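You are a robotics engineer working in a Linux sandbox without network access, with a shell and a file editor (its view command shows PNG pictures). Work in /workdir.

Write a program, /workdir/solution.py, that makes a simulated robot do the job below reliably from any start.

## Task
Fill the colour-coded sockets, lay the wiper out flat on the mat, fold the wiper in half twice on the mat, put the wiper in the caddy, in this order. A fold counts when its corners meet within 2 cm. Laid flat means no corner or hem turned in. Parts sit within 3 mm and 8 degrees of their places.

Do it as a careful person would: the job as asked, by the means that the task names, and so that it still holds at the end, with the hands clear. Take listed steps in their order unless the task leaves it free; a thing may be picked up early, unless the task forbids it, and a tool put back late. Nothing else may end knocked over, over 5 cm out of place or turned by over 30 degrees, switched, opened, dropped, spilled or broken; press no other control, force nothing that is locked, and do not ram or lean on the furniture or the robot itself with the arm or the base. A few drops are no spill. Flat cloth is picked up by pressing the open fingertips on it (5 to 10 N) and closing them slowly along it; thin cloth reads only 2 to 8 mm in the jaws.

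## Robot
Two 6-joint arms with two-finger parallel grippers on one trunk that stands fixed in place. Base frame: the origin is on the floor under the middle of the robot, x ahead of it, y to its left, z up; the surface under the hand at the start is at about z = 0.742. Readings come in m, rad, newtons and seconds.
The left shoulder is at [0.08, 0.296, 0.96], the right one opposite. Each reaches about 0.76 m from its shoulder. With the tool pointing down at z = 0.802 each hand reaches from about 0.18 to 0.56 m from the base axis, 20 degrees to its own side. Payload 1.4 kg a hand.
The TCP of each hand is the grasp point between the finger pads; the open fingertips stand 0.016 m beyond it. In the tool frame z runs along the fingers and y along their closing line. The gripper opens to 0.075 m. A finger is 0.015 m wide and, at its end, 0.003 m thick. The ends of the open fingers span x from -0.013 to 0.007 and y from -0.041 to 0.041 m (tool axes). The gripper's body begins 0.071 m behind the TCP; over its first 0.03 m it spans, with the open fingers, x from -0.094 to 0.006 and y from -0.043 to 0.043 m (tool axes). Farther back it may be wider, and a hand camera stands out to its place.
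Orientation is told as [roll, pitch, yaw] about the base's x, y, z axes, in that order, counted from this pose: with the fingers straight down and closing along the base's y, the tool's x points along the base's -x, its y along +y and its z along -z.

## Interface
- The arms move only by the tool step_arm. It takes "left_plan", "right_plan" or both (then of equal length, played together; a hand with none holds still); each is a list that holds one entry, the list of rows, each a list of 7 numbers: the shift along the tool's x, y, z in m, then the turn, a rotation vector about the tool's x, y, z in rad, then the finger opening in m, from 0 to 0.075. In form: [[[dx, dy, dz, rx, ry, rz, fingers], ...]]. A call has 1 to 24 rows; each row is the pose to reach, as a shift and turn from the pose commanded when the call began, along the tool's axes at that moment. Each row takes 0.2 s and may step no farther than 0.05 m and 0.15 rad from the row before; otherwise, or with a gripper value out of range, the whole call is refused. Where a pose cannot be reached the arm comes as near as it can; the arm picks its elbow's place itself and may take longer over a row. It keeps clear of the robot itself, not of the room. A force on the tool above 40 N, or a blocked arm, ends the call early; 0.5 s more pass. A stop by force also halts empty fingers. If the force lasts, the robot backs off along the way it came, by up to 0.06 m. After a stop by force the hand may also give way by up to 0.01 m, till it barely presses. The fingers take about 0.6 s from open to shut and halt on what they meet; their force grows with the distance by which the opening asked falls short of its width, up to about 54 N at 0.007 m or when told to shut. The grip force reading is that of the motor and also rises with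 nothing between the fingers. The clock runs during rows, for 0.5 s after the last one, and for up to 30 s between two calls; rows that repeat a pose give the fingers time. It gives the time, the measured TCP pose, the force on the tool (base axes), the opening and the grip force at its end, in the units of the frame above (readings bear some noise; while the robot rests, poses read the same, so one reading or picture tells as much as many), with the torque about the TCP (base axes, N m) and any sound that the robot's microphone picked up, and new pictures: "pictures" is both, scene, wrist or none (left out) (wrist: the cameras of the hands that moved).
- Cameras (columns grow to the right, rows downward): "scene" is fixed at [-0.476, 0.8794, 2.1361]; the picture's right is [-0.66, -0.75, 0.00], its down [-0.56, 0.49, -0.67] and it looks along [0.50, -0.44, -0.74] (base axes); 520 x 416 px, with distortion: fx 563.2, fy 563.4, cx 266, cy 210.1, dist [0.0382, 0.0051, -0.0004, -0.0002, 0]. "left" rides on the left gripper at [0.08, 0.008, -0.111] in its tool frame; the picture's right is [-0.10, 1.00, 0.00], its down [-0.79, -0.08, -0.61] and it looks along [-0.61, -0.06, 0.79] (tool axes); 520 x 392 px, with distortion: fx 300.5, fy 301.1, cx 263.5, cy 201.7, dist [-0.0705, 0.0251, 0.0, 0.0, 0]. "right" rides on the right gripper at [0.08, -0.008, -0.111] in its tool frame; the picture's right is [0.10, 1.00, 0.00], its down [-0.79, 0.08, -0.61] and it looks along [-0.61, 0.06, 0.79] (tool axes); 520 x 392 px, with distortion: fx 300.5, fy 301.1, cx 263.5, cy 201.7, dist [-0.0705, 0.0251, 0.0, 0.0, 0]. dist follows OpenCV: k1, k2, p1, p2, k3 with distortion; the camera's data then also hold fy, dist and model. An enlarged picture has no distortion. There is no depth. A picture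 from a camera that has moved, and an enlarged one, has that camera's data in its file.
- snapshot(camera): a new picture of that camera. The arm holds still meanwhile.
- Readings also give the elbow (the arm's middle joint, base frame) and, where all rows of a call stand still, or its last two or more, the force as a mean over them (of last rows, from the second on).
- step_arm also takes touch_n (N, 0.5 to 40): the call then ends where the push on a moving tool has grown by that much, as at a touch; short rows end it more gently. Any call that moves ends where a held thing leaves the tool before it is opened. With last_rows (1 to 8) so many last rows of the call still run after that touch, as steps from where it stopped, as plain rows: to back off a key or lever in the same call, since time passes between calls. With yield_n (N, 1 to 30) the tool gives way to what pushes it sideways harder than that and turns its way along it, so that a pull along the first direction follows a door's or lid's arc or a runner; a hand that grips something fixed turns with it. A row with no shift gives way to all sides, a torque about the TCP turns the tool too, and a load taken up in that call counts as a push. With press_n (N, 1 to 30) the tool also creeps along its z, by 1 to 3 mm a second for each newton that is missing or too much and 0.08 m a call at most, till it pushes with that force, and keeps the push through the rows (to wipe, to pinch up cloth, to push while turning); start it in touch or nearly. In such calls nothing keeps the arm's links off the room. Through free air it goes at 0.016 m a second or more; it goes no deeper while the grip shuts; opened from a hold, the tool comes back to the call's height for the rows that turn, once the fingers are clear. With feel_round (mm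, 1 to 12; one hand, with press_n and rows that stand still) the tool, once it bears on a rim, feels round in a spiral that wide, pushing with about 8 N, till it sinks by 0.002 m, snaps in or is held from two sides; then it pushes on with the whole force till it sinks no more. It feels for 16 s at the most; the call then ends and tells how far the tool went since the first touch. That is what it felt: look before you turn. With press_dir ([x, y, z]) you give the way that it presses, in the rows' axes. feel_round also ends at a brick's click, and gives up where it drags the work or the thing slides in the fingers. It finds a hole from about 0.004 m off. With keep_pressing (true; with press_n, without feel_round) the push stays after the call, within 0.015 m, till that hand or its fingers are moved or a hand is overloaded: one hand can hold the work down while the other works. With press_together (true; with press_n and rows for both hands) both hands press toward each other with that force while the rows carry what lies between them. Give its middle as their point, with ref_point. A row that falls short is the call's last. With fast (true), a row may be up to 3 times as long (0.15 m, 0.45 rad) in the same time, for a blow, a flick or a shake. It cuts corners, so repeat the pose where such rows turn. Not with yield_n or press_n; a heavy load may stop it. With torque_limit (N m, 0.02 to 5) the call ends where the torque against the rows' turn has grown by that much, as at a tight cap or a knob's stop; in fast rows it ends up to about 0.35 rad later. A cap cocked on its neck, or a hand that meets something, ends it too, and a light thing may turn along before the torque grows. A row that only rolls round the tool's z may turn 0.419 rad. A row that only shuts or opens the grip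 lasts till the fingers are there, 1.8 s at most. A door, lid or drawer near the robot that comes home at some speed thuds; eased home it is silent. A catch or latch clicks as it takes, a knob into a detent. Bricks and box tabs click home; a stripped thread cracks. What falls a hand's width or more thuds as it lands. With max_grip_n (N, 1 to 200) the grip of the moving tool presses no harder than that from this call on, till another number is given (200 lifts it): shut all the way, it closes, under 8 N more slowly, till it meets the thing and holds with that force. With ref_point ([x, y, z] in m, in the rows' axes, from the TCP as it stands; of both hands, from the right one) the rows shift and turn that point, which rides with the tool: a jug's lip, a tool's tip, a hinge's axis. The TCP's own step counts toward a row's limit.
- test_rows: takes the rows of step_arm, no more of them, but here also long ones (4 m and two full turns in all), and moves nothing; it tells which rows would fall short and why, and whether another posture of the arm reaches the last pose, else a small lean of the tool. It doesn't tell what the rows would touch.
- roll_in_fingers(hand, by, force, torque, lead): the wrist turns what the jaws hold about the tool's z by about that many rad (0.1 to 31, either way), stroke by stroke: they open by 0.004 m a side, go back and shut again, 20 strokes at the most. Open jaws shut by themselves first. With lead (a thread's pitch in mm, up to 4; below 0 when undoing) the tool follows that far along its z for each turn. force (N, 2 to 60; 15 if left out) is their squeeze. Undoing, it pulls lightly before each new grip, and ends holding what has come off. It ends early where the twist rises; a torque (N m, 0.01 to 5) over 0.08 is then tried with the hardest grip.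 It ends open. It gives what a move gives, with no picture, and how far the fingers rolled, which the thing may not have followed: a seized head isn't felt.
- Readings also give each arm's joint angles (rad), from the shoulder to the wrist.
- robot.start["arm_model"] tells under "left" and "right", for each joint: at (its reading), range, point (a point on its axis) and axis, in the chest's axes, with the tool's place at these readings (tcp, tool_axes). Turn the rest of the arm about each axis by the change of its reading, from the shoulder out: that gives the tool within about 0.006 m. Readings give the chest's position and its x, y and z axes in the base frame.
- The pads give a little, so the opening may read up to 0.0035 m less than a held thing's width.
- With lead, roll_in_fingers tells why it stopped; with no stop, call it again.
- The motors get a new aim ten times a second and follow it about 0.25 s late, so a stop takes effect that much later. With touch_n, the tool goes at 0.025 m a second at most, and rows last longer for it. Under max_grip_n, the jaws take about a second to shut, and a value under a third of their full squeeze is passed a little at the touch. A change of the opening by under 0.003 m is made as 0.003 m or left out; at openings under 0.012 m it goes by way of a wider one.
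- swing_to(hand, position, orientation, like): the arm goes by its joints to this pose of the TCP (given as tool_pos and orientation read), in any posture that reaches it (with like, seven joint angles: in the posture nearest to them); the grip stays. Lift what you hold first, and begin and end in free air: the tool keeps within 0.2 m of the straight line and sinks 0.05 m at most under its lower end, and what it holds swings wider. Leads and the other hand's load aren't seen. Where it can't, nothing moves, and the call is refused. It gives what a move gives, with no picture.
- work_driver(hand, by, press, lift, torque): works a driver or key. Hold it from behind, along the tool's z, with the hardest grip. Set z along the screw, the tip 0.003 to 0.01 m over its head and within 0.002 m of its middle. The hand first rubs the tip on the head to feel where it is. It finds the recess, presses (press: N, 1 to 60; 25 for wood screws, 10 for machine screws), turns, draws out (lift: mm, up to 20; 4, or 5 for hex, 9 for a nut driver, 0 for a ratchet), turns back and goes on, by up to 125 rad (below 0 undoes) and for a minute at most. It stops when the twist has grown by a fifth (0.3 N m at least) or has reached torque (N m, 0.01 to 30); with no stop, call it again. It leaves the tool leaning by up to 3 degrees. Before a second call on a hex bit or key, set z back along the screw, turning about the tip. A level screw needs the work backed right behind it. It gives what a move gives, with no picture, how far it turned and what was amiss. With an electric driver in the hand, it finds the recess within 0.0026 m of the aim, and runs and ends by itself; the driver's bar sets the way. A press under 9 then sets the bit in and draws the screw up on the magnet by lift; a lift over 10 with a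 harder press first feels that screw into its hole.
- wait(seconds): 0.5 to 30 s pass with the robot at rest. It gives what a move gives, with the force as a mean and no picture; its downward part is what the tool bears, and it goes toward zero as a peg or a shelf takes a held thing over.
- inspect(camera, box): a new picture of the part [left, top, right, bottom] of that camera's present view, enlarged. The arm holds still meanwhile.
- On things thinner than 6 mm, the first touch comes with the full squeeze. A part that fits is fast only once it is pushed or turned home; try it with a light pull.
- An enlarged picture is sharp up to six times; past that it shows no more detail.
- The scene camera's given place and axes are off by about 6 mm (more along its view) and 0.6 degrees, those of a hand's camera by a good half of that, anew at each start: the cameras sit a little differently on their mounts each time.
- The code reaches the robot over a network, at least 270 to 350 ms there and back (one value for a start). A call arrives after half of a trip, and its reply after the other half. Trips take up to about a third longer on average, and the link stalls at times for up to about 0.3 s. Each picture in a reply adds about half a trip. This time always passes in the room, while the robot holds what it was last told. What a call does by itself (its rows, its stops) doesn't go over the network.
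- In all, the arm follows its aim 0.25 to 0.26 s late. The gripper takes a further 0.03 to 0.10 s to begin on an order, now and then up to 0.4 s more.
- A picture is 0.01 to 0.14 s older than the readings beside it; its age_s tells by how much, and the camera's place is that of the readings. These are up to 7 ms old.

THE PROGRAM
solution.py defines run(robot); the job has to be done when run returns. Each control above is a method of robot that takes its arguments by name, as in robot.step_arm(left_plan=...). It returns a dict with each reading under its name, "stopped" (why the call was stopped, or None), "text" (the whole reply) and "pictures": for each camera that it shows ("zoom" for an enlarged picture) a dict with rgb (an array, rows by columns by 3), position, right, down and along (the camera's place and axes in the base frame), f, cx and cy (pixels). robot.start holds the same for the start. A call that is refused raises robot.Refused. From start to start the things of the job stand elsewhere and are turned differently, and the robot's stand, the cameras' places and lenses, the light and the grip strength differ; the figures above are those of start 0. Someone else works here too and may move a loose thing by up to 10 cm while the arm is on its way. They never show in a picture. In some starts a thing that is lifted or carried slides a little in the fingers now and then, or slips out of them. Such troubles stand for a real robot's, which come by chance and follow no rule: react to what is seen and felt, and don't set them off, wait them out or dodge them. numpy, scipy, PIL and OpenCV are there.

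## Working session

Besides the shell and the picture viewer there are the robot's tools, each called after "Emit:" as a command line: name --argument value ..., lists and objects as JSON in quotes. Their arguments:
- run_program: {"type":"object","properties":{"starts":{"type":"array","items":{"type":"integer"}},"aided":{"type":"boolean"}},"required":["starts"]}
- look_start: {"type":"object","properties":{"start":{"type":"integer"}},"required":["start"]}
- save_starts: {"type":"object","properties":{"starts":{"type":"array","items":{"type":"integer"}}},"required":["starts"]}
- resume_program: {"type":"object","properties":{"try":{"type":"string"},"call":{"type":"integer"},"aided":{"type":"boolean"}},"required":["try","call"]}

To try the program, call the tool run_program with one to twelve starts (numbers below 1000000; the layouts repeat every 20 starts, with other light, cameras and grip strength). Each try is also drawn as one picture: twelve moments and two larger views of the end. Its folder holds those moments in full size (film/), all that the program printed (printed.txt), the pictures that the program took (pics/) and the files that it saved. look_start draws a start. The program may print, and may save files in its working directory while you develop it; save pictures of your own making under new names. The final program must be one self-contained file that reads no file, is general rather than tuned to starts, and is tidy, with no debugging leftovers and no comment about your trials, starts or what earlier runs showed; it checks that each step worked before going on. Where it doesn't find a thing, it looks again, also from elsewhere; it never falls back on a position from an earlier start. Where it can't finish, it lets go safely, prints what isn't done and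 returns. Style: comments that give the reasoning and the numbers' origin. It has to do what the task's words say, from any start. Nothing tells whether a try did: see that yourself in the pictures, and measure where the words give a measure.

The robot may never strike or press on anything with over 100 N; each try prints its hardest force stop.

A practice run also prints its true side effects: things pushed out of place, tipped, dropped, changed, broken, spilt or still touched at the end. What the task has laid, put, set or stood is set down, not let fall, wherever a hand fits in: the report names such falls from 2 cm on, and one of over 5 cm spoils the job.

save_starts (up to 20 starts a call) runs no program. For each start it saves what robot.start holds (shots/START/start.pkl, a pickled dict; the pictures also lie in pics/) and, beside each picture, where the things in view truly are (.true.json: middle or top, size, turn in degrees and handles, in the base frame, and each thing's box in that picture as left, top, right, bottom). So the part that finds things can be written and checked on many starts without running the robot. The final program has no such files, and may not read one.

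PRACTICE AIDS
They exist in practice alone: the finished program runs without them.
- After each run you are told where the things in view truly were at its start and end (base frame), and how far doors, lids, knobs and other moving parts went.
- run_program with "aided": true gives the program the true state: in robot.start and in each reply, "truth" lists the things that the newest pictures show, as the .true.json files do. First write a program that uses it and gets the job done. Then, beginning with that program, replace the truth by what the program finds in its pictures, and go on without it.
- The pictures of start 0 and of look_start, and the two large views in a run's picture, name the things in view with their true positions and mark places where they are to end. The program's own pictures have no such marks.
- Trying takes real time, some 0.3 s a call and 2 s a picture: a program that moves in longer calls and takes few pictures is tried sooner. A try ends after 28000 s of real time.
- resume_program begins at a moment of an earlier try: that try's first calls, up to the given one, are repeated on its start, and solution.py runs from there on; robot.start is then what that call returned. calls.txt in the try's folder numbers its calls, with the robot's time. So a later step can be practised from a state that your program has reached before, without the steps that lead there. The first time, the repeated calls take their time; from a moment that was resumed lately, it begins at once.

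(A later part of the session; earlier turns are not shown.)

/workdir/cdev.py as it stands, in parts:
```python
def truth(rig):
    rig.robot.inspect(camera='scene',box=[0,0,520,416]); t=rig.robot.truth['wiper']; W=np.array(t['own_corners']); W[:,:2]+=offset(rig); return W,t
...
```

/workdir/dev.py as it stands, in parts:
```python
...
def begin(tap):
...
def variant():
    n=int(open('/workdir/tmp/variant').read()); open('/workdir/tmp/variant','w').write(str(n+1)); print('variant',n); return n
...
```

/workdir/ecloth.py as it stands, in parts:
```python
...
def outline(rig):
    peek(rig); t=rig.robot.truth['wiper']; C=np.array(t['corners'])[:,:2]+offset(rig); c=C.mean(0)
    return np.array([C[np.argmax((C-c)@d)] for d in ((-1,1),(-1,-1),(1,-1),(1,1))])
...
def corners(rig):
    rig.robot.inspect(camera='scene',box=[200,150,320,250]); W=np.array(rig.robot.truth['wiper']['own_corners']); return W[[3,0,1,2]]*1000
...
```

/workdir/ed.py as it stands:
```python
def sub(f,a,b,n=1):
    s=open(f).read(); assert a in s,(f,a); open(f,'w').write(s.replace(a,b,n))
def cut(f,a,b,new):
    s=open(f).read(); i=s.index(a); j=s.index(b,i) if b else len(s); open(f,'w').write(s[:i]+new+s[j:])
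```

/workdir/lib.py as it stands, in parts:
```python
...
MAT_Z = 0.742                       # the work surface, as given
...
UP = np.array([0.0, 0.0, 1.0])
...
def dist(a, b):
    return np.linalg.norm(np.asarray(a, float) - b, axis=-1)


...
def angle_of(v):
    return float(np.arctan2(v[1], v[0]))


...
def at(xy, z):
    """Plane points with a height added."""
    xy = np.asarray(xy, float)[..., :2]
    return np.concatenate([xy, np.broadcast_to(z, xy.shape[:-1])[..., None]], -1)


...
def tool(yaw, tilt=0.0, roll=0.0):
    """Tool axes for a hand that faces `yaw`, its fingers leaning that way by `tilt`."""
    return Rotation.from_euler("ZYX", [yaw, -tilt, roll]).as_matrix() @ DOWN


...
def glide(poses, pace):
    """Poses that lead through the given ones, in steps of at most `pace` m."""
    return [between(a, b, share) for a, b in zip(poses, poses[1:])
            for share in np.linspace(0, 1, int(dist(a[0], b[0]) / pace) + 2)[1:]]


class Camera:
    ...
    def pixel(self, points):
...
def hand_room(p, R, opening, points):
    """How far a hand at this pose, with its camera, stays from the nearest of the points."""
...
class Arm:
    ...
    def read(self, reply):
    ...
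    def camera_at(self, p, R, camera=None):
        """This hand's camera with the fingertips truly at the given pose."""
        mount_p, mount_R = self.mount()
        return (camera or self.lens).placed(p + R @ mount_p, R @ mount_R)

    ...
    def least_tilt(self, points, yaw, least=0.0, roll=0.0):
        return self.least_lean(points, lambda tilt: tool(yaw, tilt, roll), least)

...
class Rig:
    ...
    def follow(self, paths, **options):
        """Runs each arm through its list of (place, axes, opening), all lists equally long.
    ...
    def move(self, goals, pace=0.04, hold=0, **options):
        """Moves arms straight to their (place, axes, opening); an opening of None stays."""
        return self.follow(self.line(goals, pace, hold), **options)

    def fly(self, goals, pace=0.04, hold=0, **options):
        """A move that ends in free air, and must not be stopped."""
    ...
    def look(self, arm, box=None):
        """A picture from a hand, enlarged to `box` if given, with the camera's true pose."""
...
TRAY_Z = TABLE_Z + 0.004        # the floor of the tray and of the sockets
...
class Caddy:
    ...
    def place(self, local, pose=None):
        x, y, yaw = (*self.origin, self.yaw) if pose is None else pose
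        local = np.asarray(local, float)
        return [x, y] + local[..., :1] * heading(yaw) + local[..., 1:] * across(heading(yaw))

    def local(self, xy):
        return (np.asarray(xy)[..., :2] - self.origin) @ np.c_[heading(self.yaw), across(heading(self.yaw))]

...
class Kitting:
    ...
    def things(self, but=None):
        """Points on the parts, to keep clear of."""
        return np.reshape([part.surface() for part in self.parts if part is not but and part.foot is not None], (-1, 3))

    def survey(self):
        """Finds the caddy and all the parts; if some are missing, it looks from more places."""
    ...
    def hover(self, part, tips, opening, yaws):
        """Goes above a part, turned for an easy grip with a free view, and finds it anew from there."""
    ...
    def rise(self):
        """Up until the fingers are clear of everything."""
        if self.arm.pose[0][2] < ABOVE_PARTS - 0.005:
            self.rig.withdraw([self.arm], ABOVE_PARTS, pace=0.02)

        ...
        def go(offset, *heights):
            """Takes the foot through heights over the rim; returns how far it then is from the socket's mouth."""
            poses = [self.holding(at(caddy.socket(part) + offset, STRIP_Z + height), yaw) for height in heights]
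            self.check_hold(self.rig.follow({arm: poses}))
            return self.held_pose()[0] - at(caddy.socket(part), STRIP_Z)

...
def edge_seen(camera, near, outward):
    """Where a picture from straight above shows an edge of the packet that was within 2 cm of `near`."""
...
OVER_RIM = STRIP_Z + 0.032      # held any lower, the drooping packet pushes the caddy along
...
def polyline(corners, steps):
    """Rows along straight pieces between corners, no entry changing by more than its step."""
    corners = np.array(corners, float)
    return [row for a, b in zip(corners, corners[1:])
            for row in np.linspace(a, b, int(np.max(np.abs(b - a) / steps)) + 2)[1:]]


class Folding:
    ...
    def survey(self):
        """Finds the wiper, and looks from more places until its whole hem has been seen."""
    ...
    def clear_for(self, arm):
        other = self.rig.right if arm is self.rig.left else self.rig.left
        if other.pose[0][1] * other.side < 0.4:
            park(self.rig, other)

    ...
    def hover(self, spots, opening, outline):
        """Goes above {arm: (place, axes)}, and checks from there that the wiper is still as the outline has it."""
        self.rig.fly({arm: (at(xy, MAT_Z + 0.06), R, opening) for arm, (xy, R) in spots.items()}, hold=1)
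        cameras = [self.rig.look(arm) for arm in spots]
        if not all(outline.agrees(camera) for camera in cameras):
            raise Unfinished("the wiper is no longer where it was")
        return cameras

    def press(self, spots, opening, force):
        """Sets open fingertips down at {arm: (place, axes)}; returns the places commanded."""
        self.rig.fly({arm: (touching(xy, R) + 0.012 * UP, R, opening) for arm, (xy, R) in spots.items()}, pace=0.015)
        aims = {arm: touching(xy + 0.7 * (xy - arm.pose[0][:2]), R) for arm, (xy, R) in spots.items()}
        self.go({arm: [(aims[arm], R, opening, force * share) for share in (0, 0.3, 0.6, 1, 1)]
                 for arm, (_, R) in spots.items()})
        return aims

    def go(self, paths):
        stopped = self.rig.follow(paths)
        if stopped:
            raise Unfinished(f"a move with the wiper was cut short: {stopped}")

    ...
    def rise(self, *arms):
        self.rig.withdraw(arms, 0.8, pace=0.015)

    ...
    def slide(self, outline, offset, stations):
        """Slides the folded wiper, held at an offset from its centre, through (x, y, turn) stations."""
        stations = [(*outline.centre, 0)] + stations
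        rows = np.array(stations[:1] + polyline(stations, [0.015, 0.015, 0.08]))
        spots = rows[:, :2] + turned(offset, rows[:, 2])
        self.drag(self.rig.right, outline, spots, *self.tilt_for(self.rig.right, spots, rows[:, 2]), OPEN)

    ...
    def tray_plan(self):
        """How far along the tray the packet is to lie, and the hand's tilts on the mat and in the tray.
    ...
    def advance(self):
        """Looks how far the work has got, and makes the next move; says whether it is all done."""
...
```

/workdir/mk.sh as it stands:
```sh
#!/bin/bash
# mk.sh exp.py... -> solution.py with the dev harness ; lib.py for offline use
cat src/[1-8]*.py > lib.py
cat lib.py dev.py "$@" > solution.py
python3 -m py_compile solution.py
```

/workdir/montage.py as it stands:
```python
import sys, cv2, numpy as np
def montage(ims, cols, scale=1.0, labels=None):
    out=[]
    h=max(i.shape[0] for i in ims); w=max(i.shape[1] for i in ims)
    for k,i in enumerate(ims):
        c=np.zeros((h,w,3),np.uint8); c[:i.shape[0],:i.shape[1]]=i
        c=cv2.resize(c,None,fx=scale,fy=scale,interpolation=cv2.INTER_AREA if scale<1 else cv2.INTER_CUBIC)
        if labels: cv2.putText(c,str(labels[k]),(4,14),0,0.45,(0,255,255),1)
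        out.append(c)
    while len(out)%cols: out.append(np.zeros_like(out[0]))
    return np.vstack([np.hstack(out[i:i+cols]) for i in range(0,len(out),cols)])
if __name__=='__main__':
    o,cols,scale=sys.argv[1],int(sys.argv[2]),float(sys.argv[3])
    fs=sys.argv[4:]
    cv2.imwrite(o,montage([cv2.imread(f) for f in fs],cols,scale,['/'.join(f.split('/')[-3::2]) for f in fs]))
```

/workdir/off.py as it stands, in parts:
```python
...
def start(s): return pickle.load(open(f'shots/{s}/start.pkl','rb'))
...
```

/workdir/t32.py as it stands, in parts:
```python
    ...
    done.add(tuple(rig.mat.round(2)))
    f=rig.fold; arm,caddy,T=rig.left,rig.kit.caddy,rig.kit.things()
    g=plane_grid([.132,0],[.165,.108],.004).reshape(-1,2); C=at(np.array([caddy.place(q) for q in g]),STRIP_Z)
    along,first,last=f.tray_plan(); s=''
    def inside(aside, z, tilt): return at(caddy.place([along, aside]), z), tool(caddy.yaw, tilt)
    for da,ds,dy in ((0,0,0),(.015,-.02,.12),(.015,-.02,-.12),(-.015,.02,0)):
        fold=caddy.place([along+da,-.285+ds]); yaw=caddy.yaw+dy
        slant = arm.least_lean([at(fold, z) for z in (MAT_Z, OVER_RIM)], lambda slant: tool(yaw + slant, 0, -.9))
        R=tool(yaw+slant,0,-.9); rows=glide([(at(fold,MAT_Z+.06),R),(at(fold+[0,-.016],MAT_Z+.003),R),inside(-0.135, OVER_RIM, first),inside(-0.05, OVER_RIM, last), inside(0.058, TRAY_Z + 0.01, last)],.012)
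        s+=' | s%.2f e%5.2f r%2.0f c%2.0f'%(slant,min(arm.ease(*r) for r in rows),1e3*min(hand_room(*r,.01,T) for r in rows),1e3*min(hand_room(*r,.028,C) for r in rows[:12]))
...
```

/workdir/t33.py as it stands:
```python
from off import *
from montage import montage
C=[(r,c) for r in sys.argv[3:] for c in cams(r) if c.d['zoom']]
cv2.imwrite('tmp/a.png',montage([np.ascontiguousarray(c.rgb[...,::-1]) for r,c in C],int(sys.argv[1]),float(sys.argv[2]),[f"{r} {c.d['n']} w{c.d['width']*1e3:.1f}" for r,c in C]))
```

```bash
cd /workdir && for d in $(grep -l "V\['prof'\]" runs/*/solution.py | xargs -n1 dirname | sort -V); do echo "$d: $(grep -o 'VAR=.*' $d/solution.py | tail -1 | cut -c1-10) $(cat $d/printed.txt | tr '\n' ' ' | cut -c1-420)"; done | head -50; sed -n 40,60p x5.py
```

```text
runs/105_start11:  variant 0 {'pin': 12, 'prof': [(24, -0.22), (0, -0.22)]} 356 seen t568 [[595,-35,13],[598,-36,1],[600,-39,3],[596,-41,10]] top15 w75.0,75.0 | size[169 138] flaw4 [3 4 2 1] err[5 4 3 2] uns0 folds2 tilt 0.08 w 0.0 miss P12(3,2,2|5,-2,9|-1,-3,12) 
runs/106_start11:  variant 1 {'pin': 14, 'prof': [(24, -0.2), (12, -0.35), (8, -0.1), (0, 0)]} 356 seen t568 [[595,-35,13],[598,-36,1],[600,-39,3],[596,-41,10]] top15 w75.0,75.0 | size[169 138] flaw4 [3 4 2 1] err[5 4 3 2] uns0 folds2 tilt 0.15 w 0.0 miss P12(3,2,2|5,-2,9|-1,-3,12) 
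runs/107_start11:  variant 2 {'pin': 20, 'prof': [(32, -0.15), (0, -0.15)]} 356 seen t568 [[595,-35,13],[598,-36,1],[600,-39,3],[596,-41,10]] top15 w75.0,75.0 | size[169 138] flaw5 [5 4 3 3] err[5 4 4 1] uns0 folds2 tilt 0.08 w 1.8 w 1.8 374 seen t601 [[608,220,8],[597,186,3],[598,183,4],[592,184,15]] top19 w75.0,75.0 | size[172 146] flaw8 [2 4 7 7] err[41  9  7 13] uns0 folds2 local [[58, 43], [54, -92], [229, -96], [226, 61]]  P12(3,
runs/108_start11:  variant 3 {'pin': 14, 'prof': [(24, -0.2), (12, -0.35), (0, -0.55)]} 356 seen t568 [[595,-35,13],[598,-36,1],[600,-39,3],[596,-41,10]] top15 w75.0,75.0 | size[169 138] flaw4 [3 4 2 1] err[5 4 3 2] uns0 folds2 tilt 0.08 w 0.0 miss P12(3,2,2|5,-2,9|-1,-3,12) 
runs/110_start11:  variant 0 {'roll': -0.8, 'prof': [(28, -8), (28, 8), (0, 16)], 'slow': 1} 356 seen t568 [[595,-35,13],[598,-36,1],[600,-39,3],[596,-41,10]] top15 w75.0,75.0 | size[169 138] flaw5 [3 4 2 1] err[5 3 3 2] uns0 folds2 28 [-2.4  0.3 -0.2] 28.3; 28 [-2.4  4.6 -0.4] 28.3; 28 [-2.2  9.3 -0.2] 28.3; 28 [-1.9 13.7 -0.3] 28.3; 22 [-0.6 12.1 -0.7] 22.3; 17 [ 0.3 10.3 -0.6] 16.3; 11 [ 0.9  8.8 -0.5] 11.3; 6 [ 0.2  7.4 -0.2] 5.1; 
runs/111_start11:  variant 1 {'roll': -1.0, 'prof': [(28, -8), (28, 12), (0, 18)], 'r2': -0.3} 356 seen t568 [[595,-35,13],[598,-36,1],[600,-39,3],[596,-41,10]] top15 w75.0,75.0 | size[169 138] flaw5 [5 4 3 3] err[5 4 4 1] uns0 folds2 tilt 0.08 w 3.5 w 3.2 373 seen t602 [[590,203,13],[588,195,3],[590,195,5],[588,196,13]] top16 w74.3,75.0 | size[169 139] flaw5 [4 3 3 3] err[12  5  4  6] uns0 folds2 local [[54, 64], [48, -75], [216, -84]
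    print('w',round(arm.width*1e3,1),end=' '); tipzoom(rig,arm)
    p, R = at(caddy.place([along, 0.088 - pin]), TRAY_Z + 0.012), tool(caddy.yaw, last,r2/2)
    rig.move({arm: clear(p, R, 0.03)}, pace=0.006, hold=2); tipzoom(rig,arm)
    self.rise(arm)
    self.place = caddy.place([along, 0])
    o=self.survey(); self.mark('seen',o); print('local',(caddy.local(o.corners)*1e3).round().astype(int).tolist())
    raise SystemExit('')
def experiment(tap):
    rig=begin(tap); Folding.put_away=put_away
    V.update(eval(open('/workdir/tmp/vars').read())[variant()]); print(V)
    try: rig.fold.run()
    except SystemExit as e: print(e,*SUM)
```

```bash
cd /workdir && for d in $(grep -l "along the fold from the near end" runs/*/solution.py | xargs -n1 dirname); do ls $d/pics; done; cat off.py; cat fem.py | head -30
```

```text
402_right.json
402_right.png
405_right.json
405_right.png
406_zoom.json
406_zoom.png
import pickle,glob,sys
from lib import *
np.set_printoptions(linewidth=200, suppress=True, precision=4)
def rundir(r): return sorted(glob.glob('runs/*'))[-1] if r=='last' else (r if r.startswith('runs') else glob.glob('runs/'+r+'*')[0])
def cams(r):
    out=[]
    for d in pickle.load(open(rundir(r)+'/cams.pkl','rb')):
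        c=Camera.__new__(Camera); c.__dict__.update(d['cam']); c.d=d; out.append(c)
        a=Arm.__new__(Arm); a.mount=lambda m=d['mount']: m; c.clear=a.unhidden(c,d['width'])
    return out
def save(img,name='tmp/a.png'): cv2.imwrite(name,np.ascontiguousarray(np.clip(img,0,255).astype(np.uint8)[...,::-1]) if img.ndim==3 else np.clip(img,0,255).astype(np.uint8))
def start(s): return pickle.load(open(f'shots/{s}/start.pkl','rb'))
def off(c): return c.d['mat']-np.array(c.d['truth']['mat_top']['top'][:2])
def txy(c,name): return np.array(c.d['truth'][name]['centre'][:2])+off(c)
NAMES=['wax stick','red gauge','green gauge','tip brush','oil dropper']
def crop_fit(c,p,foot,axis,text,size=200,half=45,extra=None):
    u,v=c.pixel(foot+axis*p.height/2); k=size/(2*half)
    M=np.array([[k,0,size/2-k*u],[0,k,size/2-k*v]]); im=cv2.warpAffine(c.rgb,M,(size,size),flags=cv2.INTER_CUBIC)
    if hasattr(c,'colours'):
        m=cv2.warpAffine(c.colours[p.colour].astype(np.uint8)*255,M,(size,size))>127; im[m^ndimage.binary_erosion(m)]=(0,255,255)
    W=p.wire(c,foot,axis)[0]
    if extra is not None: W=np.r_[W,extra]
    for q in c.pixel(W)@M[:,:2].T+M[:,2]: cv2.circle(im,(int(round(q[0])),int(round(q[1]))),0,(255,0,255),-1)
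    cv2.putText(im,text,(2,12),0,0.42,(0,0,0),1); return im
def sheet(ims,cols):
    ims=ims+[ims[0]*0]*(-len(ims)%cols); save(np.vstack([np.hstack(ims[i:i+cols]) for i in range(0,len(ims),cols)]))
import lib,io
class _U(pickle.Unpickler):
    def find_class(s,m,n): return getattr(lib,n) if m=='<run_path>' else super().find_class(m,n)
def states(n=100): return [_U(open(f,'rb')).load() for f in sorted(glob.glob('tmp/states/*.pkl'))[-n:]]
import numpy as np, scipy.sparse as sp, scipy.sparse.linalg as sl
from scipy import ndimage
from scipy.optimize import brentq
nx,ny,h=34,28,0.01; nu=0.25
D=np.array([[1,nu,0],[nu,1,0],[0,0,(1-nu)/2]])/(1-nu*nu)
def B(a,b):
    dx=np.array([-(1-b),(1-b),(1+b),-(1+b)])/2/h; dy=np.array([-(1-a),-(1+a),(1+a),(1-a)])/2/h
    M=np.zeros((3,8)); M[0,::2]=dx; M[1,1::2]=dy; M[2,::2]=dy; M[2,1::2]=dx; return M
g=3**-.5; Ke=sum(B(a,b).T@D@B(a,b) for a in(-g,g) for b in(-g,g))*h*h/4
idx=np.arange((nx+1)*(ny+1)).reshape(nx+1,ny+1); el=np.stack([idx[:-1,:-1],idx[1:,:-1],idx[1:,1:],idx[:-1,1:]],-1).reshape(-1,4)
dof=np.stack([2*el,2*el+1],-1).reshape(-1,8)
K=sp.coo_matrix((np.tile(Ke.ravel(),len(el)),(np.repeat(dof,8,1).ravel(),np.tile(dof,8).ravel()))).tocsc()+1e-8*sp.eye(2*idx.size); LU=sl.splu(K.tocsc())
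X=np.stack(np.meshgrid((np.arange(nx+1)-nx/2)*h,(np.arange(ny+1)-ny/2)*h,indexing='ij'),-1).reshape(-1,2); w=np.bincount(el.ravel())/el.size
cr=lambda a,b:a[...,0]*b[...,1]-a[...,1]*b[...,0]; ac=lambda v:np.stack([-v[...,1],v[...,0]],-1)
def fr(p,d,om):
    v=d+om*ac(X-p); return -v/np.maximum(np.linalg.norm(v,axis=1),1e-6)[:,None]*w[:,None]
def case(p,d,om=None,span=(0,0.005)):
    p=np.array(p); d=np.array([np.sin(d),np.cos(d)])
    if om is None: om=brentq(lambda o:cr(X-p,fr(p,d,o)).sum(),-200,200)
    f=fr(p,d,om); F=-f.sum(0); T=-cr(X-p,f).sum(); s=np.array(span)
    for k in(-1,1):
        q=np.exp(-((X-p-k*s)**2).sum(1)/2/.008**2); f=f+(q/q.sum())[:,None]*(F/2+k*T*ac(s)/2/(s@s))
    S=(LU.solve(f.ravel())[dof]@(D@B(0,0)).T).reshape(nx,ny,3); S=ndimage.gaussian_filter(S,(1.5,1.5,0),mode='nearest')
    m=(S[...,0]+S[...,1])/2-np.hypot((S[...,0]-S[...,1])/2,S[...,2]); C=X[el].mean(1).reshape(nx,ny,2)
    far=np.minimum(*[np.linalg.norm(C-p-k*s,axis=-1) for k in(-1,1)])>.04; i=np.where(far,m,0).argmin()
    edge=np.minimum.reduce([m[0].min(),m[-1].min(),m[:,0].min(),m[:,-1].min()])
    return f"om{om:5.1f} max{-m.ravel()[i]:4.1f} at{np.round(C.reshape(-1,2)[i],2)} edge{-edge:4.1f} rms{np.sqrt((np.minimum(m,0)**2).mean()):.2f}"
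if __name__=='__main__':
    for off in (0,.04,.08,.11):
        print('along',off,case((0,off),0,0,(0,.039)),'| across',case((0,off),0,0,(.039,0)))
```

```bash
cd /workdir && d=$(grep -l "along the fold from the near end" runs/*/solution.py | xargs -n1 dirname|head -1); echo $d; cp $d/pics/406_zoom.png tmp/b.png; ls -d runs/16[123]*/pics/*zoom*png | head -30 | tr '\n' ' '; python3 t33.py 4 0.55 162_start28 163_start28
```

```text
runs/109_start11
runs/161_start28/pics/386_zoom.png runs/161_start28/pics/393_zoom.png runs/161_start28/pics/396_zoom.png runs/161_start28/pics/399_zoom.png runs/161_start28/pics/402_zoom.png runs/161_start28/pics/406_zoom.png runs/161_start28/pics/407_zoom.png runs/161_start28/pics/416_zoom.png runs/161_start28/pics/422_zoom.png runs/161_start28/pics/426_zoom.png runs/161_start28/pics/429_zoom.png runs/161_start28/pics/432_zoom.png runs/161_start28/pics/435_zoom.png runs/161_start28/pics/436_zoom.png runs/161_start28/pics/445_zoom.png runs/161_start28/pics/452_zoom.png runs/161_start28/pics/455_zoom.png runs/161_start28/pics/458_zoom.png runs/161_start28/pics/461_zoom.png runs/161_start28/pics/464_zoom.png runs/161_start28/pics/465_zoom.png runs/161_start28/pics/475_zoom.png runs/161_start28/pics/485_zoom.png runs/161_start28/pics/491_zoom.png runs/161_start28/pics/495_zoom.png runs/161_start28/pics/498_zoom.png runs/161_start28/pics/501_zoom.png runs/161_start28/pics/503_zoom.png runs/161_start28/pics/504_zoom.png runs/161_start28/pics/511_zoom.png 
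```

View /workdir/tmp/b.png

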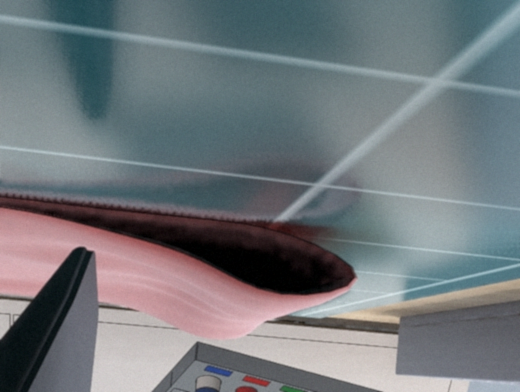

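View /workdir/tmp/a.png

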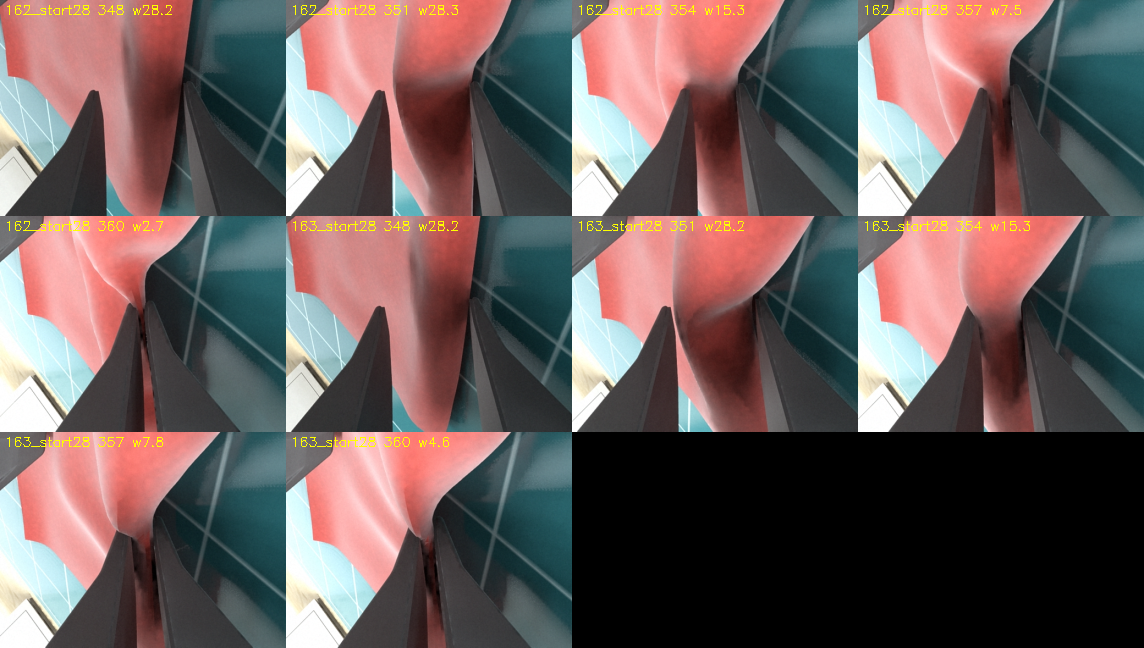

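```bash
cd /workdir && python3 - <<'E'
from off import *
from montage import montage
import json
ims=[];lab=[]
for s in (0,1,6,18):
    st=start(s); ims.append(np.ascontiguousarray(st['pictures']['scene']['rgb'][...,::-1])); lab.append(str(s))
cv2.imwrite('tmp/a.png',montage(ims,2,1.0,lab))
for s in (0,1,2,6,18):
    f=glob.glob(f'shots/{s}/pics/*scene*.true.json')[0]; T=json.load(open(f))
    T=T if isinstance(T,list) else T.get('things',T)
    print(s,[(t['name'],t.get('top'),t.get('size')) for t in T if 'top' in t])
print([ (t['name'],t.get('centre'),t.get('size')) for t in T])
E
```

```text
0 [('mat', [0.42, -0.07, 0.742], [0.42, 0.47]), ('caddy', [0.488, 0.275, 0.744], [0.2, 0.258])]
1 [('mat', [0.52, -0.12, 0.742], [0.42, 0.47]), ('caddy', [0.588, 0.225, 0.744], [0.2, 0.258])]
2 [('mat', [0.52, -0.02, 0.742], [0.42, 0.47]), ('caddy', [0.588, 0.325, 0.744], [0.2, 0.258])]
6 [('mat', [0.42, -0.12, 0.742], [0.42, 0.47]), ('caddy', [0.488, 0.225, 0.744], [0.2, 0.258])]
18 [('mat', [0.57, -0.02, 0.742], [0.42, 0.47]), ('caddy', [0.638, 0.325, 0.744], [0.2, 0.258])]
[('oil dropper', [0.517, 0.487, 0.782], [0.027, 0.027, 0.084]), ('tip brush', [0.409, 0.236, 0.776], [0.022, 0.022, 0.072]), ('green gauge', [0.445, 0.529, 0.773], [0.02, 0.02, 0.065]), ('red gauge', [0.455, 0.569, 0.773], [0.02, 0.02, 0.065]), ('wax stick', [0.373, 0.411, 0.771], [0.023, 0.023, 0.061]), ('wiper', [0.511, -0.372, 0.741], None), ('mat', None, [0.42, 0.47]), ('caddy', None, [0.2, 0.258])]
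```

View /workdir/tmp/a.png

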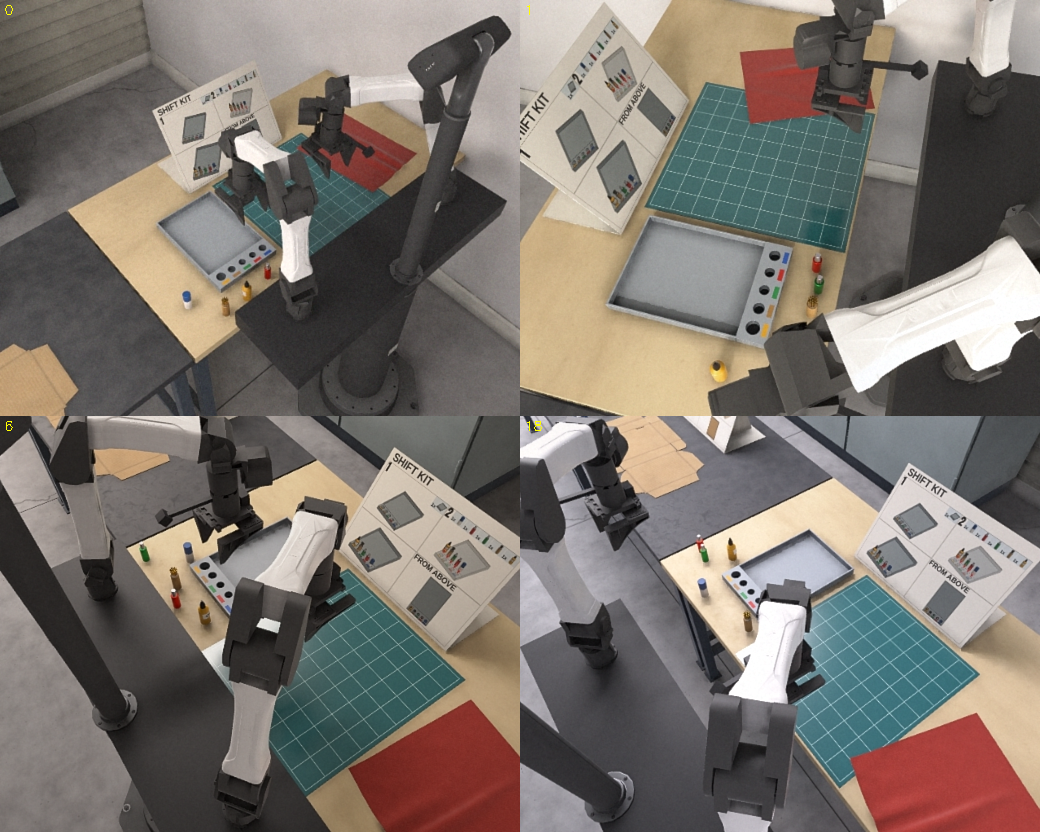

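```bash
cd /workdir && cat > x12.py <<'E'
P={}
def tipzoom(rig,arm,half=80):
    if P.get('pics'):
        u,v=arm.camera_at(np.zeros(3),np.eye(3)).pixel(np.zeros(3)); return rig.look(arm,[u-half,v-0.85*half,u+half,v+0.65*half])
def rel(self,tag):
    W,t=truth(self.rig); o=self._o
    D=np.c_[(W[[2,3,0],:2]-W[1,:2])@np.c_[o.left,o.ahead],W[[2,3,0],2]-W[1,2]]*1e3
    print(tag,'w%.1f'%(self.rig.left.width*1e3),'b%.0f'%((W[1,:2]-self._W0[1,:2])@o.left*1e3),'|'.join(','.join(f'{v:.0f}' for v in r) for r in D),'top%.0f'%((t['top_z']-MAT_Z)*1e3),'max%.0f'%(dist(W[:,None],W).max()*1e3),end='; ')
def put_away(self, outline):
    rig, arm, caddy = self.rig, self.rig.left, self.kitting.caddy
    self._o=outline; self._W0=truth(rig)[0]; rel(self,'before')
    along, first, last = self.tray_plan()
    pin=P.get('pin',40)*1e-3; F=P.get('F',6); r0,r1=P.get('roll',(-0.12,-0.12)); opening=pin+0.007
    left, yaw = outline.left, angle_of(outline.ahead)
    fold = outline.corners[[0, 3]].mean(0)
    tilt = arm.least_tilt([at(fold - 0.03 * left, MAT_Z + z) for z in (0, 0.06)], yaw, first, r1)
    self.clear_for(arm)
    camera, = self.hover({arm: (fold, tool(yaw,tilt))}, opening, outline)
    edge = edge_seen(camera, fold, left); R=tool(yaw,tilt,r0)
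    middle=edge-(pin-opening/2)*left
    rig.fly({arm:(at(middle,MAT_Z+0.035),R,opening)})
    aim=self.press({arm:(middle,R)},opening,F)[arm]+0.003*UP
    def pose(gap,roll):
        R=tool(yaw,tilt,roll); return aim+at(-opening/2*left,-r0*opening/2)+gap/2*R[:,1],R,gap,F
    tipzoom(rig,arm)
    rows=polyline([(opening,r0),(0.02,(r0+r1)/2),(0,r1)],[0.0045,0.06]); rows+=rows[-1:]*3
    for part in ([rows[:4],rows[4:7],rows[7:]] if P.get('pics') else [rows]):
        st=rig.follow({arm:[pose(*r) for r in part]}); tipzoom(rig,arm)
        if st: print(st)
    print('tilt%.2f'%tilt,end=' '); rel(self,'shut')
    def clear(p, R, gap):
        while hand_room(p, R, gap, self.kitting.things()) < 0.008:
            p = p + 0.002 * UP
        return p, R, gap
    def inside(aside, z, tilt, roll=0):
        return at(caddy.place([along, aside]), z), tool(caddy.yaw, tilt, roll)
    rc=P.get('rc',0); end=0.08-pin; H=OVER_RIM+P.get('H',0)
    poses = [(at(arm.pose[0], MAT_Z + 0.012), arm.pose[1]), inside(-0.135, H, first,rc),
             inside(-0.05, H, last,rc), inside(end, TRAY_Z + 0.008, last)]
    self.caddy_seen = False
    self.go({arm: [clear(*pose, 0) for pose in glide(poses, 0.012)]})
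    rel(self,'in'); tipzoom(rig,arm)
    g=min(opening,0.04)
    rig.move({arm: clear(*inside(end+g/2, TRAY_Z + 0.008, last), g)}, pace=0.003, hold=2); tipzoom(rig,arm)
    self.rise(arm); rel(self,'out')
    self.place = caddy.place([along, 0]); o=self.survey(); print('local',(caddy.local(o.corners)*1e3).round().astype(int).tolist(),'cad%.0f'%(dist(self._c0,rig.robot.truth['caddy']['centre'][:2])*1e3))
    raise SystemExit('')
def experiment(tap):
    rig=begin(tap); P.update(eval(open('/workdir/tmp/vars').read())[variant()]); print(P); Folding.put_away=put_away
    rig.fold._c0=np.array(tap.truth['caddy']['centre'][:2])
    try: rig.fold.advance(); print('no put_away')
    except (SystemExit,Unfinished) as e: print(e)
E
./mk.sh cdev.py x12.py; echo 0 > tmp/variant; echo "[dict(pin=40,pics=1),dict(pin=50,pics=1),dict(pin=32,roll=(-.15,-.5))]" > tmp/vars
```

```text
(no output)
```

Emit:
resume_program --try "164_start54" --call 398 --aided true

```text
start 54: the program ran to its end; ended at 711 s after 32 calls; force stops 0; side effects: none; picture: runs/165_start54/film.png
truly, at the start (base frame, m): oil dropper middle [0.457, 0.541, 0.782], turned -83.0 degrees; tip brush middle [0.304, 0.335, 0.776], turned 121.0 degrees; green gauge middle [0.265, 0.554, 0.773], turned 172.0 degrees; red gauge middle [0.275, 0.235, 0.773], turned -110.0 degrees; wax stick middle [0.292, 0.285, 0.771], turned 85.0 degrees; wiper middle [0.488, -0.35, 0.742], its own corners [[0.297, -0.258, 0.742], [0.355, -0.518, 0.742], [0.685, -0.446, 0.741], [0.62, -0.176, 0.743]], 99% lying open; mat top [0.47, -0.02, 0.742], turned -90.0 degrees; caddy top [0.538, 0.325, 0.744], turned -90.0 degrees; caddy middle [0.51, 0.325, 0.752], turned -90.0 degrees
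truly, at the end (base frame, m): oil dropper middle [0.378, 0.404, 0.786], turned -54.0 degrees; tip brush middle [0.378, 0.365, 0.78], turned 141.0 degrees; green gauge middle [0.377, 0.325, 0.776], turned 20.0 degrees; red gauge middle [0.378, 0.284, 0.776], turned -83.0 degrees; wax stick middle [0.377, 0.245, 0.774], turned -155.0 degrees; wiper middle [0.522, 0.313, 0.749], its own corners [[0.591, 0.241, 0.754], [0.585, 0.231, 0.745], [0.589, 0.236, 0.746], [0.585, 0.228, 0.758]], 26% lying open; mat top [0.47, -0.02, 0.742], turned -90.0 degrees; caddy top [0.538, 0.325, 0.744], turned -90.0 degrees; caddy middle [0.51, 0.325, 0.752], turned -90.0 degrees
variant 0
{'pin': 40, 'pics': 1}
403 seen t670 [[598,-89,10],[597,-80,1],[600,-81,2],[598,-94,11]] top18 w74.7,74.7 | size[170 144] flaw5 [5 4 5 3] err[ 8 17 16  3] uns0 folds2
before w74.7 b0 -1,3,1|-14,1,10|-9,1,9 top18 max17; tilt0.22 shut w4.5 b4 -1,3,2|-14,-0,11|-6,-1,9 top33 max18; in w3.3 b312 5,4,1|-3,-0,13|11,6,10 top53 max16; out w40.2 b312 5,4,1|-3,-0,13|10,6,9 top26 max15; 430 seen t710 [[584,242,12],[578,232,3],[582,237,4],[578,229,16]] top26 w75.0,74.7 | size[170 141] flaw7 [4 9 7 3] err[21 12 16 10] uns0 folds2
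local [[80, 73], [45, -63], [213, -107], [242, 32]] cad0
```

```bash
cd /workdir; python3 t33.py 3 0.7 165_start54; cp runs/165_start54/film.png tmp/b.png
```

```text
(no output)
```

View /workdir/tmp/a.png

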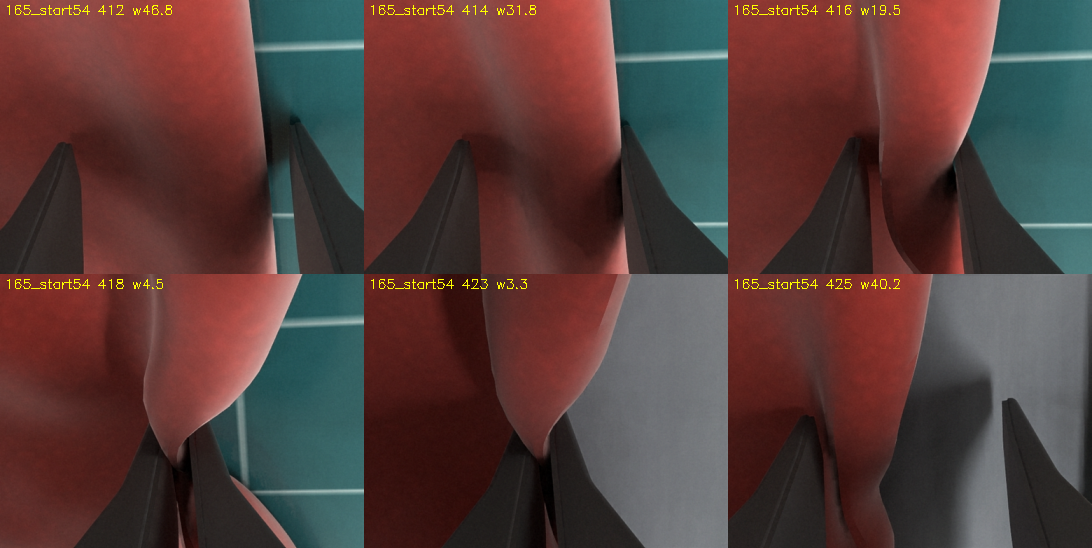

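View /workdir/tmp/b.png

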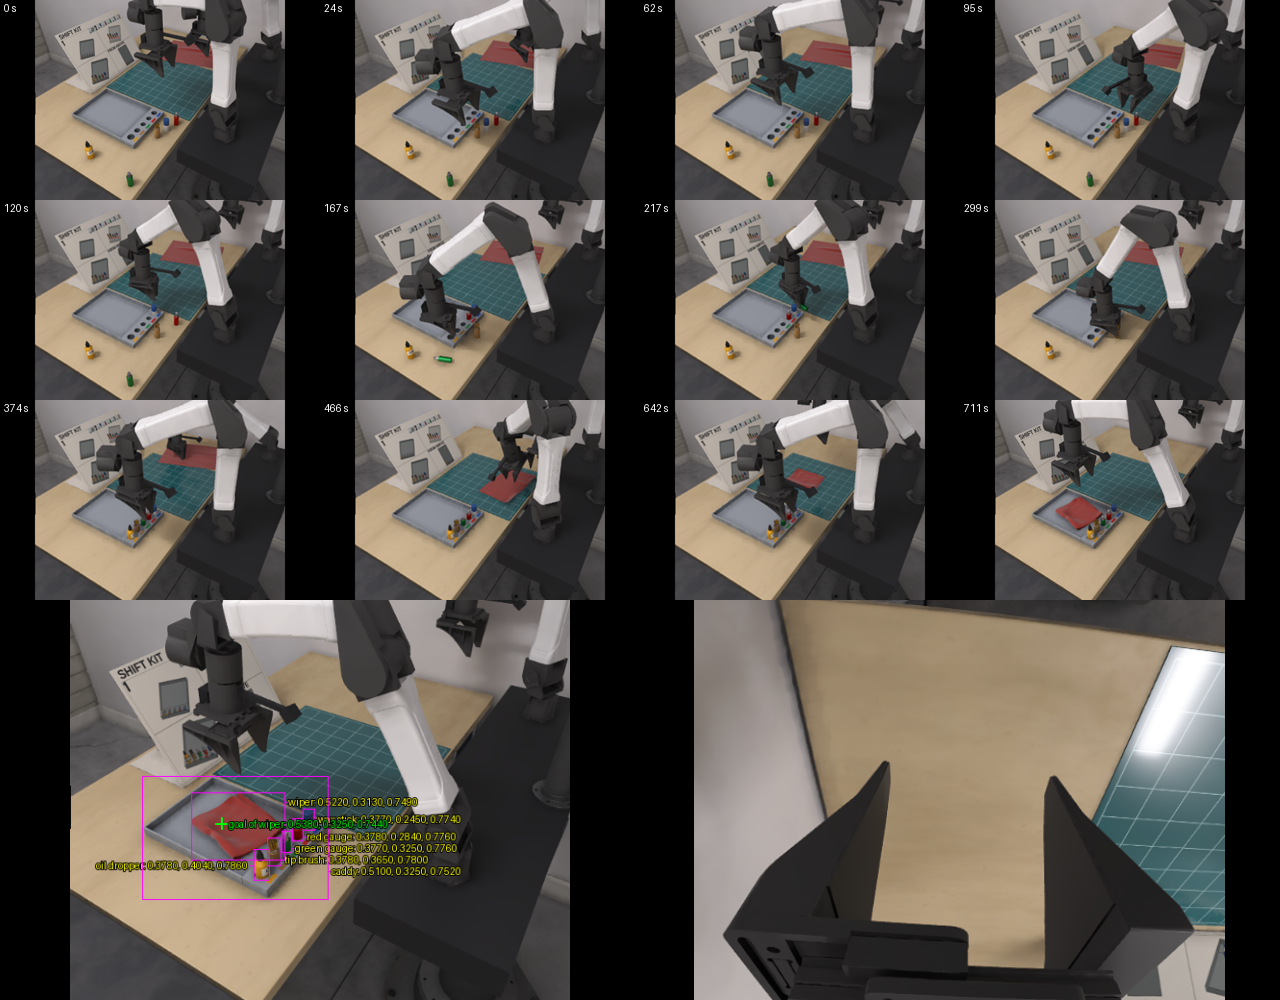

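```bash
cd /workdir && python3 - <<'E'
from ed import *
sub('x12.py',"""    rows=polyline([(opening,r0),(0.02,(r0+r1)/2),(0,r1)],[0.0045,0.06]); rows+=rows[-1:]*3""",
"""    rows=[(g,max(r0*opening/max(g,1e-3),r1)) for g in np.linspace(opening,0,int(opening/.004)+1)[1:]]; rows+=rows[-1:]*3""")
sub('x12.py',"""    fold = outline.corners[[0, 3]].mean(0)
""","""    fold = outline.corners[[0, 3]].mean(0)+P.get('off',0)*outline.ahead
""")
sub('x12.py',"""    try: rig.fold.advance(); print('no put_away')""","""    try:
        f=rig.fold
        if P.get('H180'):
            for k in range(2):
                o=f.survey(); f.slide(o,np.zeros(2),[(*rig.mat,0),(*rig.mat,-np.pi/2)]); f.ahead=f.ahead
            f.ahead=-f.ahead
        for k in range(3): f.advance()
        print('no put_away')""")
sub('x12.py',"opening=pin+0.007","opening=pin+P.get('gap',7)*1e-3")
E
./mk.sh cdev.py x12.py; echo 0 > tmp/variant; echo "[dict(pin=40,roll=(-.12,-.6),pics=1),dict(pin=35,H180=1,roll=(-.14,-.6),gap=10,pics=1)]" > tmp/vars
```

```text
(no output)
```

Emit:
resume_program --try "164_start54" --call 398 --aided true

```text
start 54: the program ran to its end; ended at 676 s after 8 calls; force stops 0; side effects: none; picture: runs/166_start54/film.png
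truly, at the start (base frame, m): oil dropper middle [0.457, 0.541, 0.782], turned -83.0 degrees; tip brush middle [0.304, 0.335, 0.776], turned 121.0 degrees; green gauge middle [0.265, 0.554, 0.773], turned 172.0 degrees; red gauge middle [0.275, 0.235, 0.773], turned -110.0 degrees; wax stick middle [0.292, 0.285, 0.771], turned 85.0 degrees; wiper middle [0.488, -0.35, 0.742], its own corners [[0.297, -0.258, 0.742], [0.355, -0.518, 0.742], [0.685, -0.446, 0.741], [0.62, -0.176, 0.743]], 99% lying open; mat top [0.47, -0.02, 0.742], turned -90.0 degrees; caddy top [0.538, 0.325, 0.744], turned -90.0 degrees; caddy middle [0.51, 0.325, 0.752], turned -90.0 degrees
truly, at the end (base frame, m): oil dropper middle [0.378, 0.404, 0.786], turned -54.0 degrees; tip brush middle [0.378, 0.365, 0.78], turned 141.0 degrees; green gauge middle [0.377, 0.325, 0.776], turned 20.0 degrees; red gauge middle [0.378, 0.284, 0.776], turned -83.0 degrees; wax stick middle [0.377, 0.245, 0.774], turned -155.0 degrees; wiper middle [0.523, -0.025, 0.746], its own corners [[0.605, -0.09, 0.752], [0.604, -0.081, 0.743], [0.607, -0.082, 0.744], [0.605, -0.095, 0.753]], 26% lying open; mat top [0.47, -0.02, 0.742], turned -90.0 degrees; caddy top [0.538, 0.325, 0.744], turned -90.0 degrees; caddy middle [0.51, 0.325, 0.752], turned -90.0 degrees
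variant 0
{'pin': 40, 'roll': (-0.12, -0.6), 'pics': 1}
403 seen t670 [[598,-89,10],[597,-80,1],[600,-81,2],[598,-94,11]] top18 w74.7,74.7 | size[170 143] flaw5 [4 4 5 3] err[ 8 17 16  3] uns0 folds2
before w74.7 b0 -1,3,1|-14,1,10|-9,1,9 top18 max17; the left hand can't reach [0.495 0.077 0.813]
```

Emit:
resume_program --try "164_start54" --call 398 --aided true

```text
start 54: the program ran to its end; ended at 736 s after 42 calls; force stops 0; side effects: none; picture: runs/167_start54/film.png
truly, at the start (base frame, m): oil dropper middle [0.457, 0.541, 0.782], turned -83.0 degrees; tip brush middle [0.304, 0.335, 0.776], turned 121.0 degrees; green gauge middle [0.265, 0.554, 0.773], turned 172.0 degrees; red gauge middle [0.275, 0.235, 0.773], turned -110.0 degrees; wax stick middle [0.292, 0.285, 0.771], turned 85.0 degrees; wiper middle [0.488, -0.35, 0.742], its own corners [[0.297, -0.258, 0.742], [0.355, -0.518, 0.742], [0.685, -0.446, 0.741], [0.62, -0.176, 0.743]], 99% lying open; mat top [0.47, -0.02, 0.742], turned -90.0 degrees; caddy top [0.538, 0.325, 0.744], turned -90.0 degrees; caddy middle [0.51, 0.325, 0.752], turned -90.0 degrees
truly, at the end (base frame, m): oil dropper middle [0.378, 0.404, 0.786], turned -54.0 degrees; tip brush middle [0.378, 0.365, 0.78], turned 141.0 degrees; green gauge middle [0.377, 0.325, 0.776], turned 20.0 degrees; red gauge middle [0.378, 0.284, 0.776], turned -83.0 degrees; wax stick middle [0.377, 0.245, 0.774], turned -155.0 degrees; wiper middle [0.52, -0.031, 0.746], its own corners [[0.441, 0.037, 0.752], [0.441, 0.027, 0.743], [0.438, 0.028, 0.744], [0.44, 0.041, 0.753]], 26% lying open; mat top [0.47, -0.02, 0.742], turned -90.0 degrees; caddy top [0.538, 0.325, 0.744], turned -90.0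 degrees; caddy middle [0.51, 0.325, 0.752], turned -90.0 degrees
variant 1
{'pin': 35, 'H180': 1, 'roll': (-0.14, -0.6), 'gap': 10, 'pics': 1}
403 seen t670 [[598,-89,10],[597,-80,1],[600,-81,2],[598,-94,11]] top18 w74.7,74.7 | size[170 143] flaw5 [4 4 5 3] err[ 8 17 16  3] uns0 folds2
415 seen t693 [[403,-105,10],[413,-104,1],[412,-107,3],[399,-106,11]] top18 w74.7,74.7 | size[167 144] flaw4 [3 3 6 5] err[ 6 16 15  2] uns0 folds2
426 seen t714 [[373,43,10],[373,33,1],[370,33,2],[372,47,11]] top18 w74.7,74.7 | size[167 139] flaw5 [7 4 2 4] err[ 7 17 17  3] uns3 folds2
437 seen t730 [[434,38,10],[434,28,1],[431,29,2],[433,42,11]] top18 w74.7,74.7 | size[165 139] flaw6 [7 5 2 4] err[ 7 17 16  3] uns0 folds2
before w74.7 b0 1,-3,1|14,-1,10|10,0,9 top18 max17; the left hand can't reach [0.514 0.043 0.802]
```

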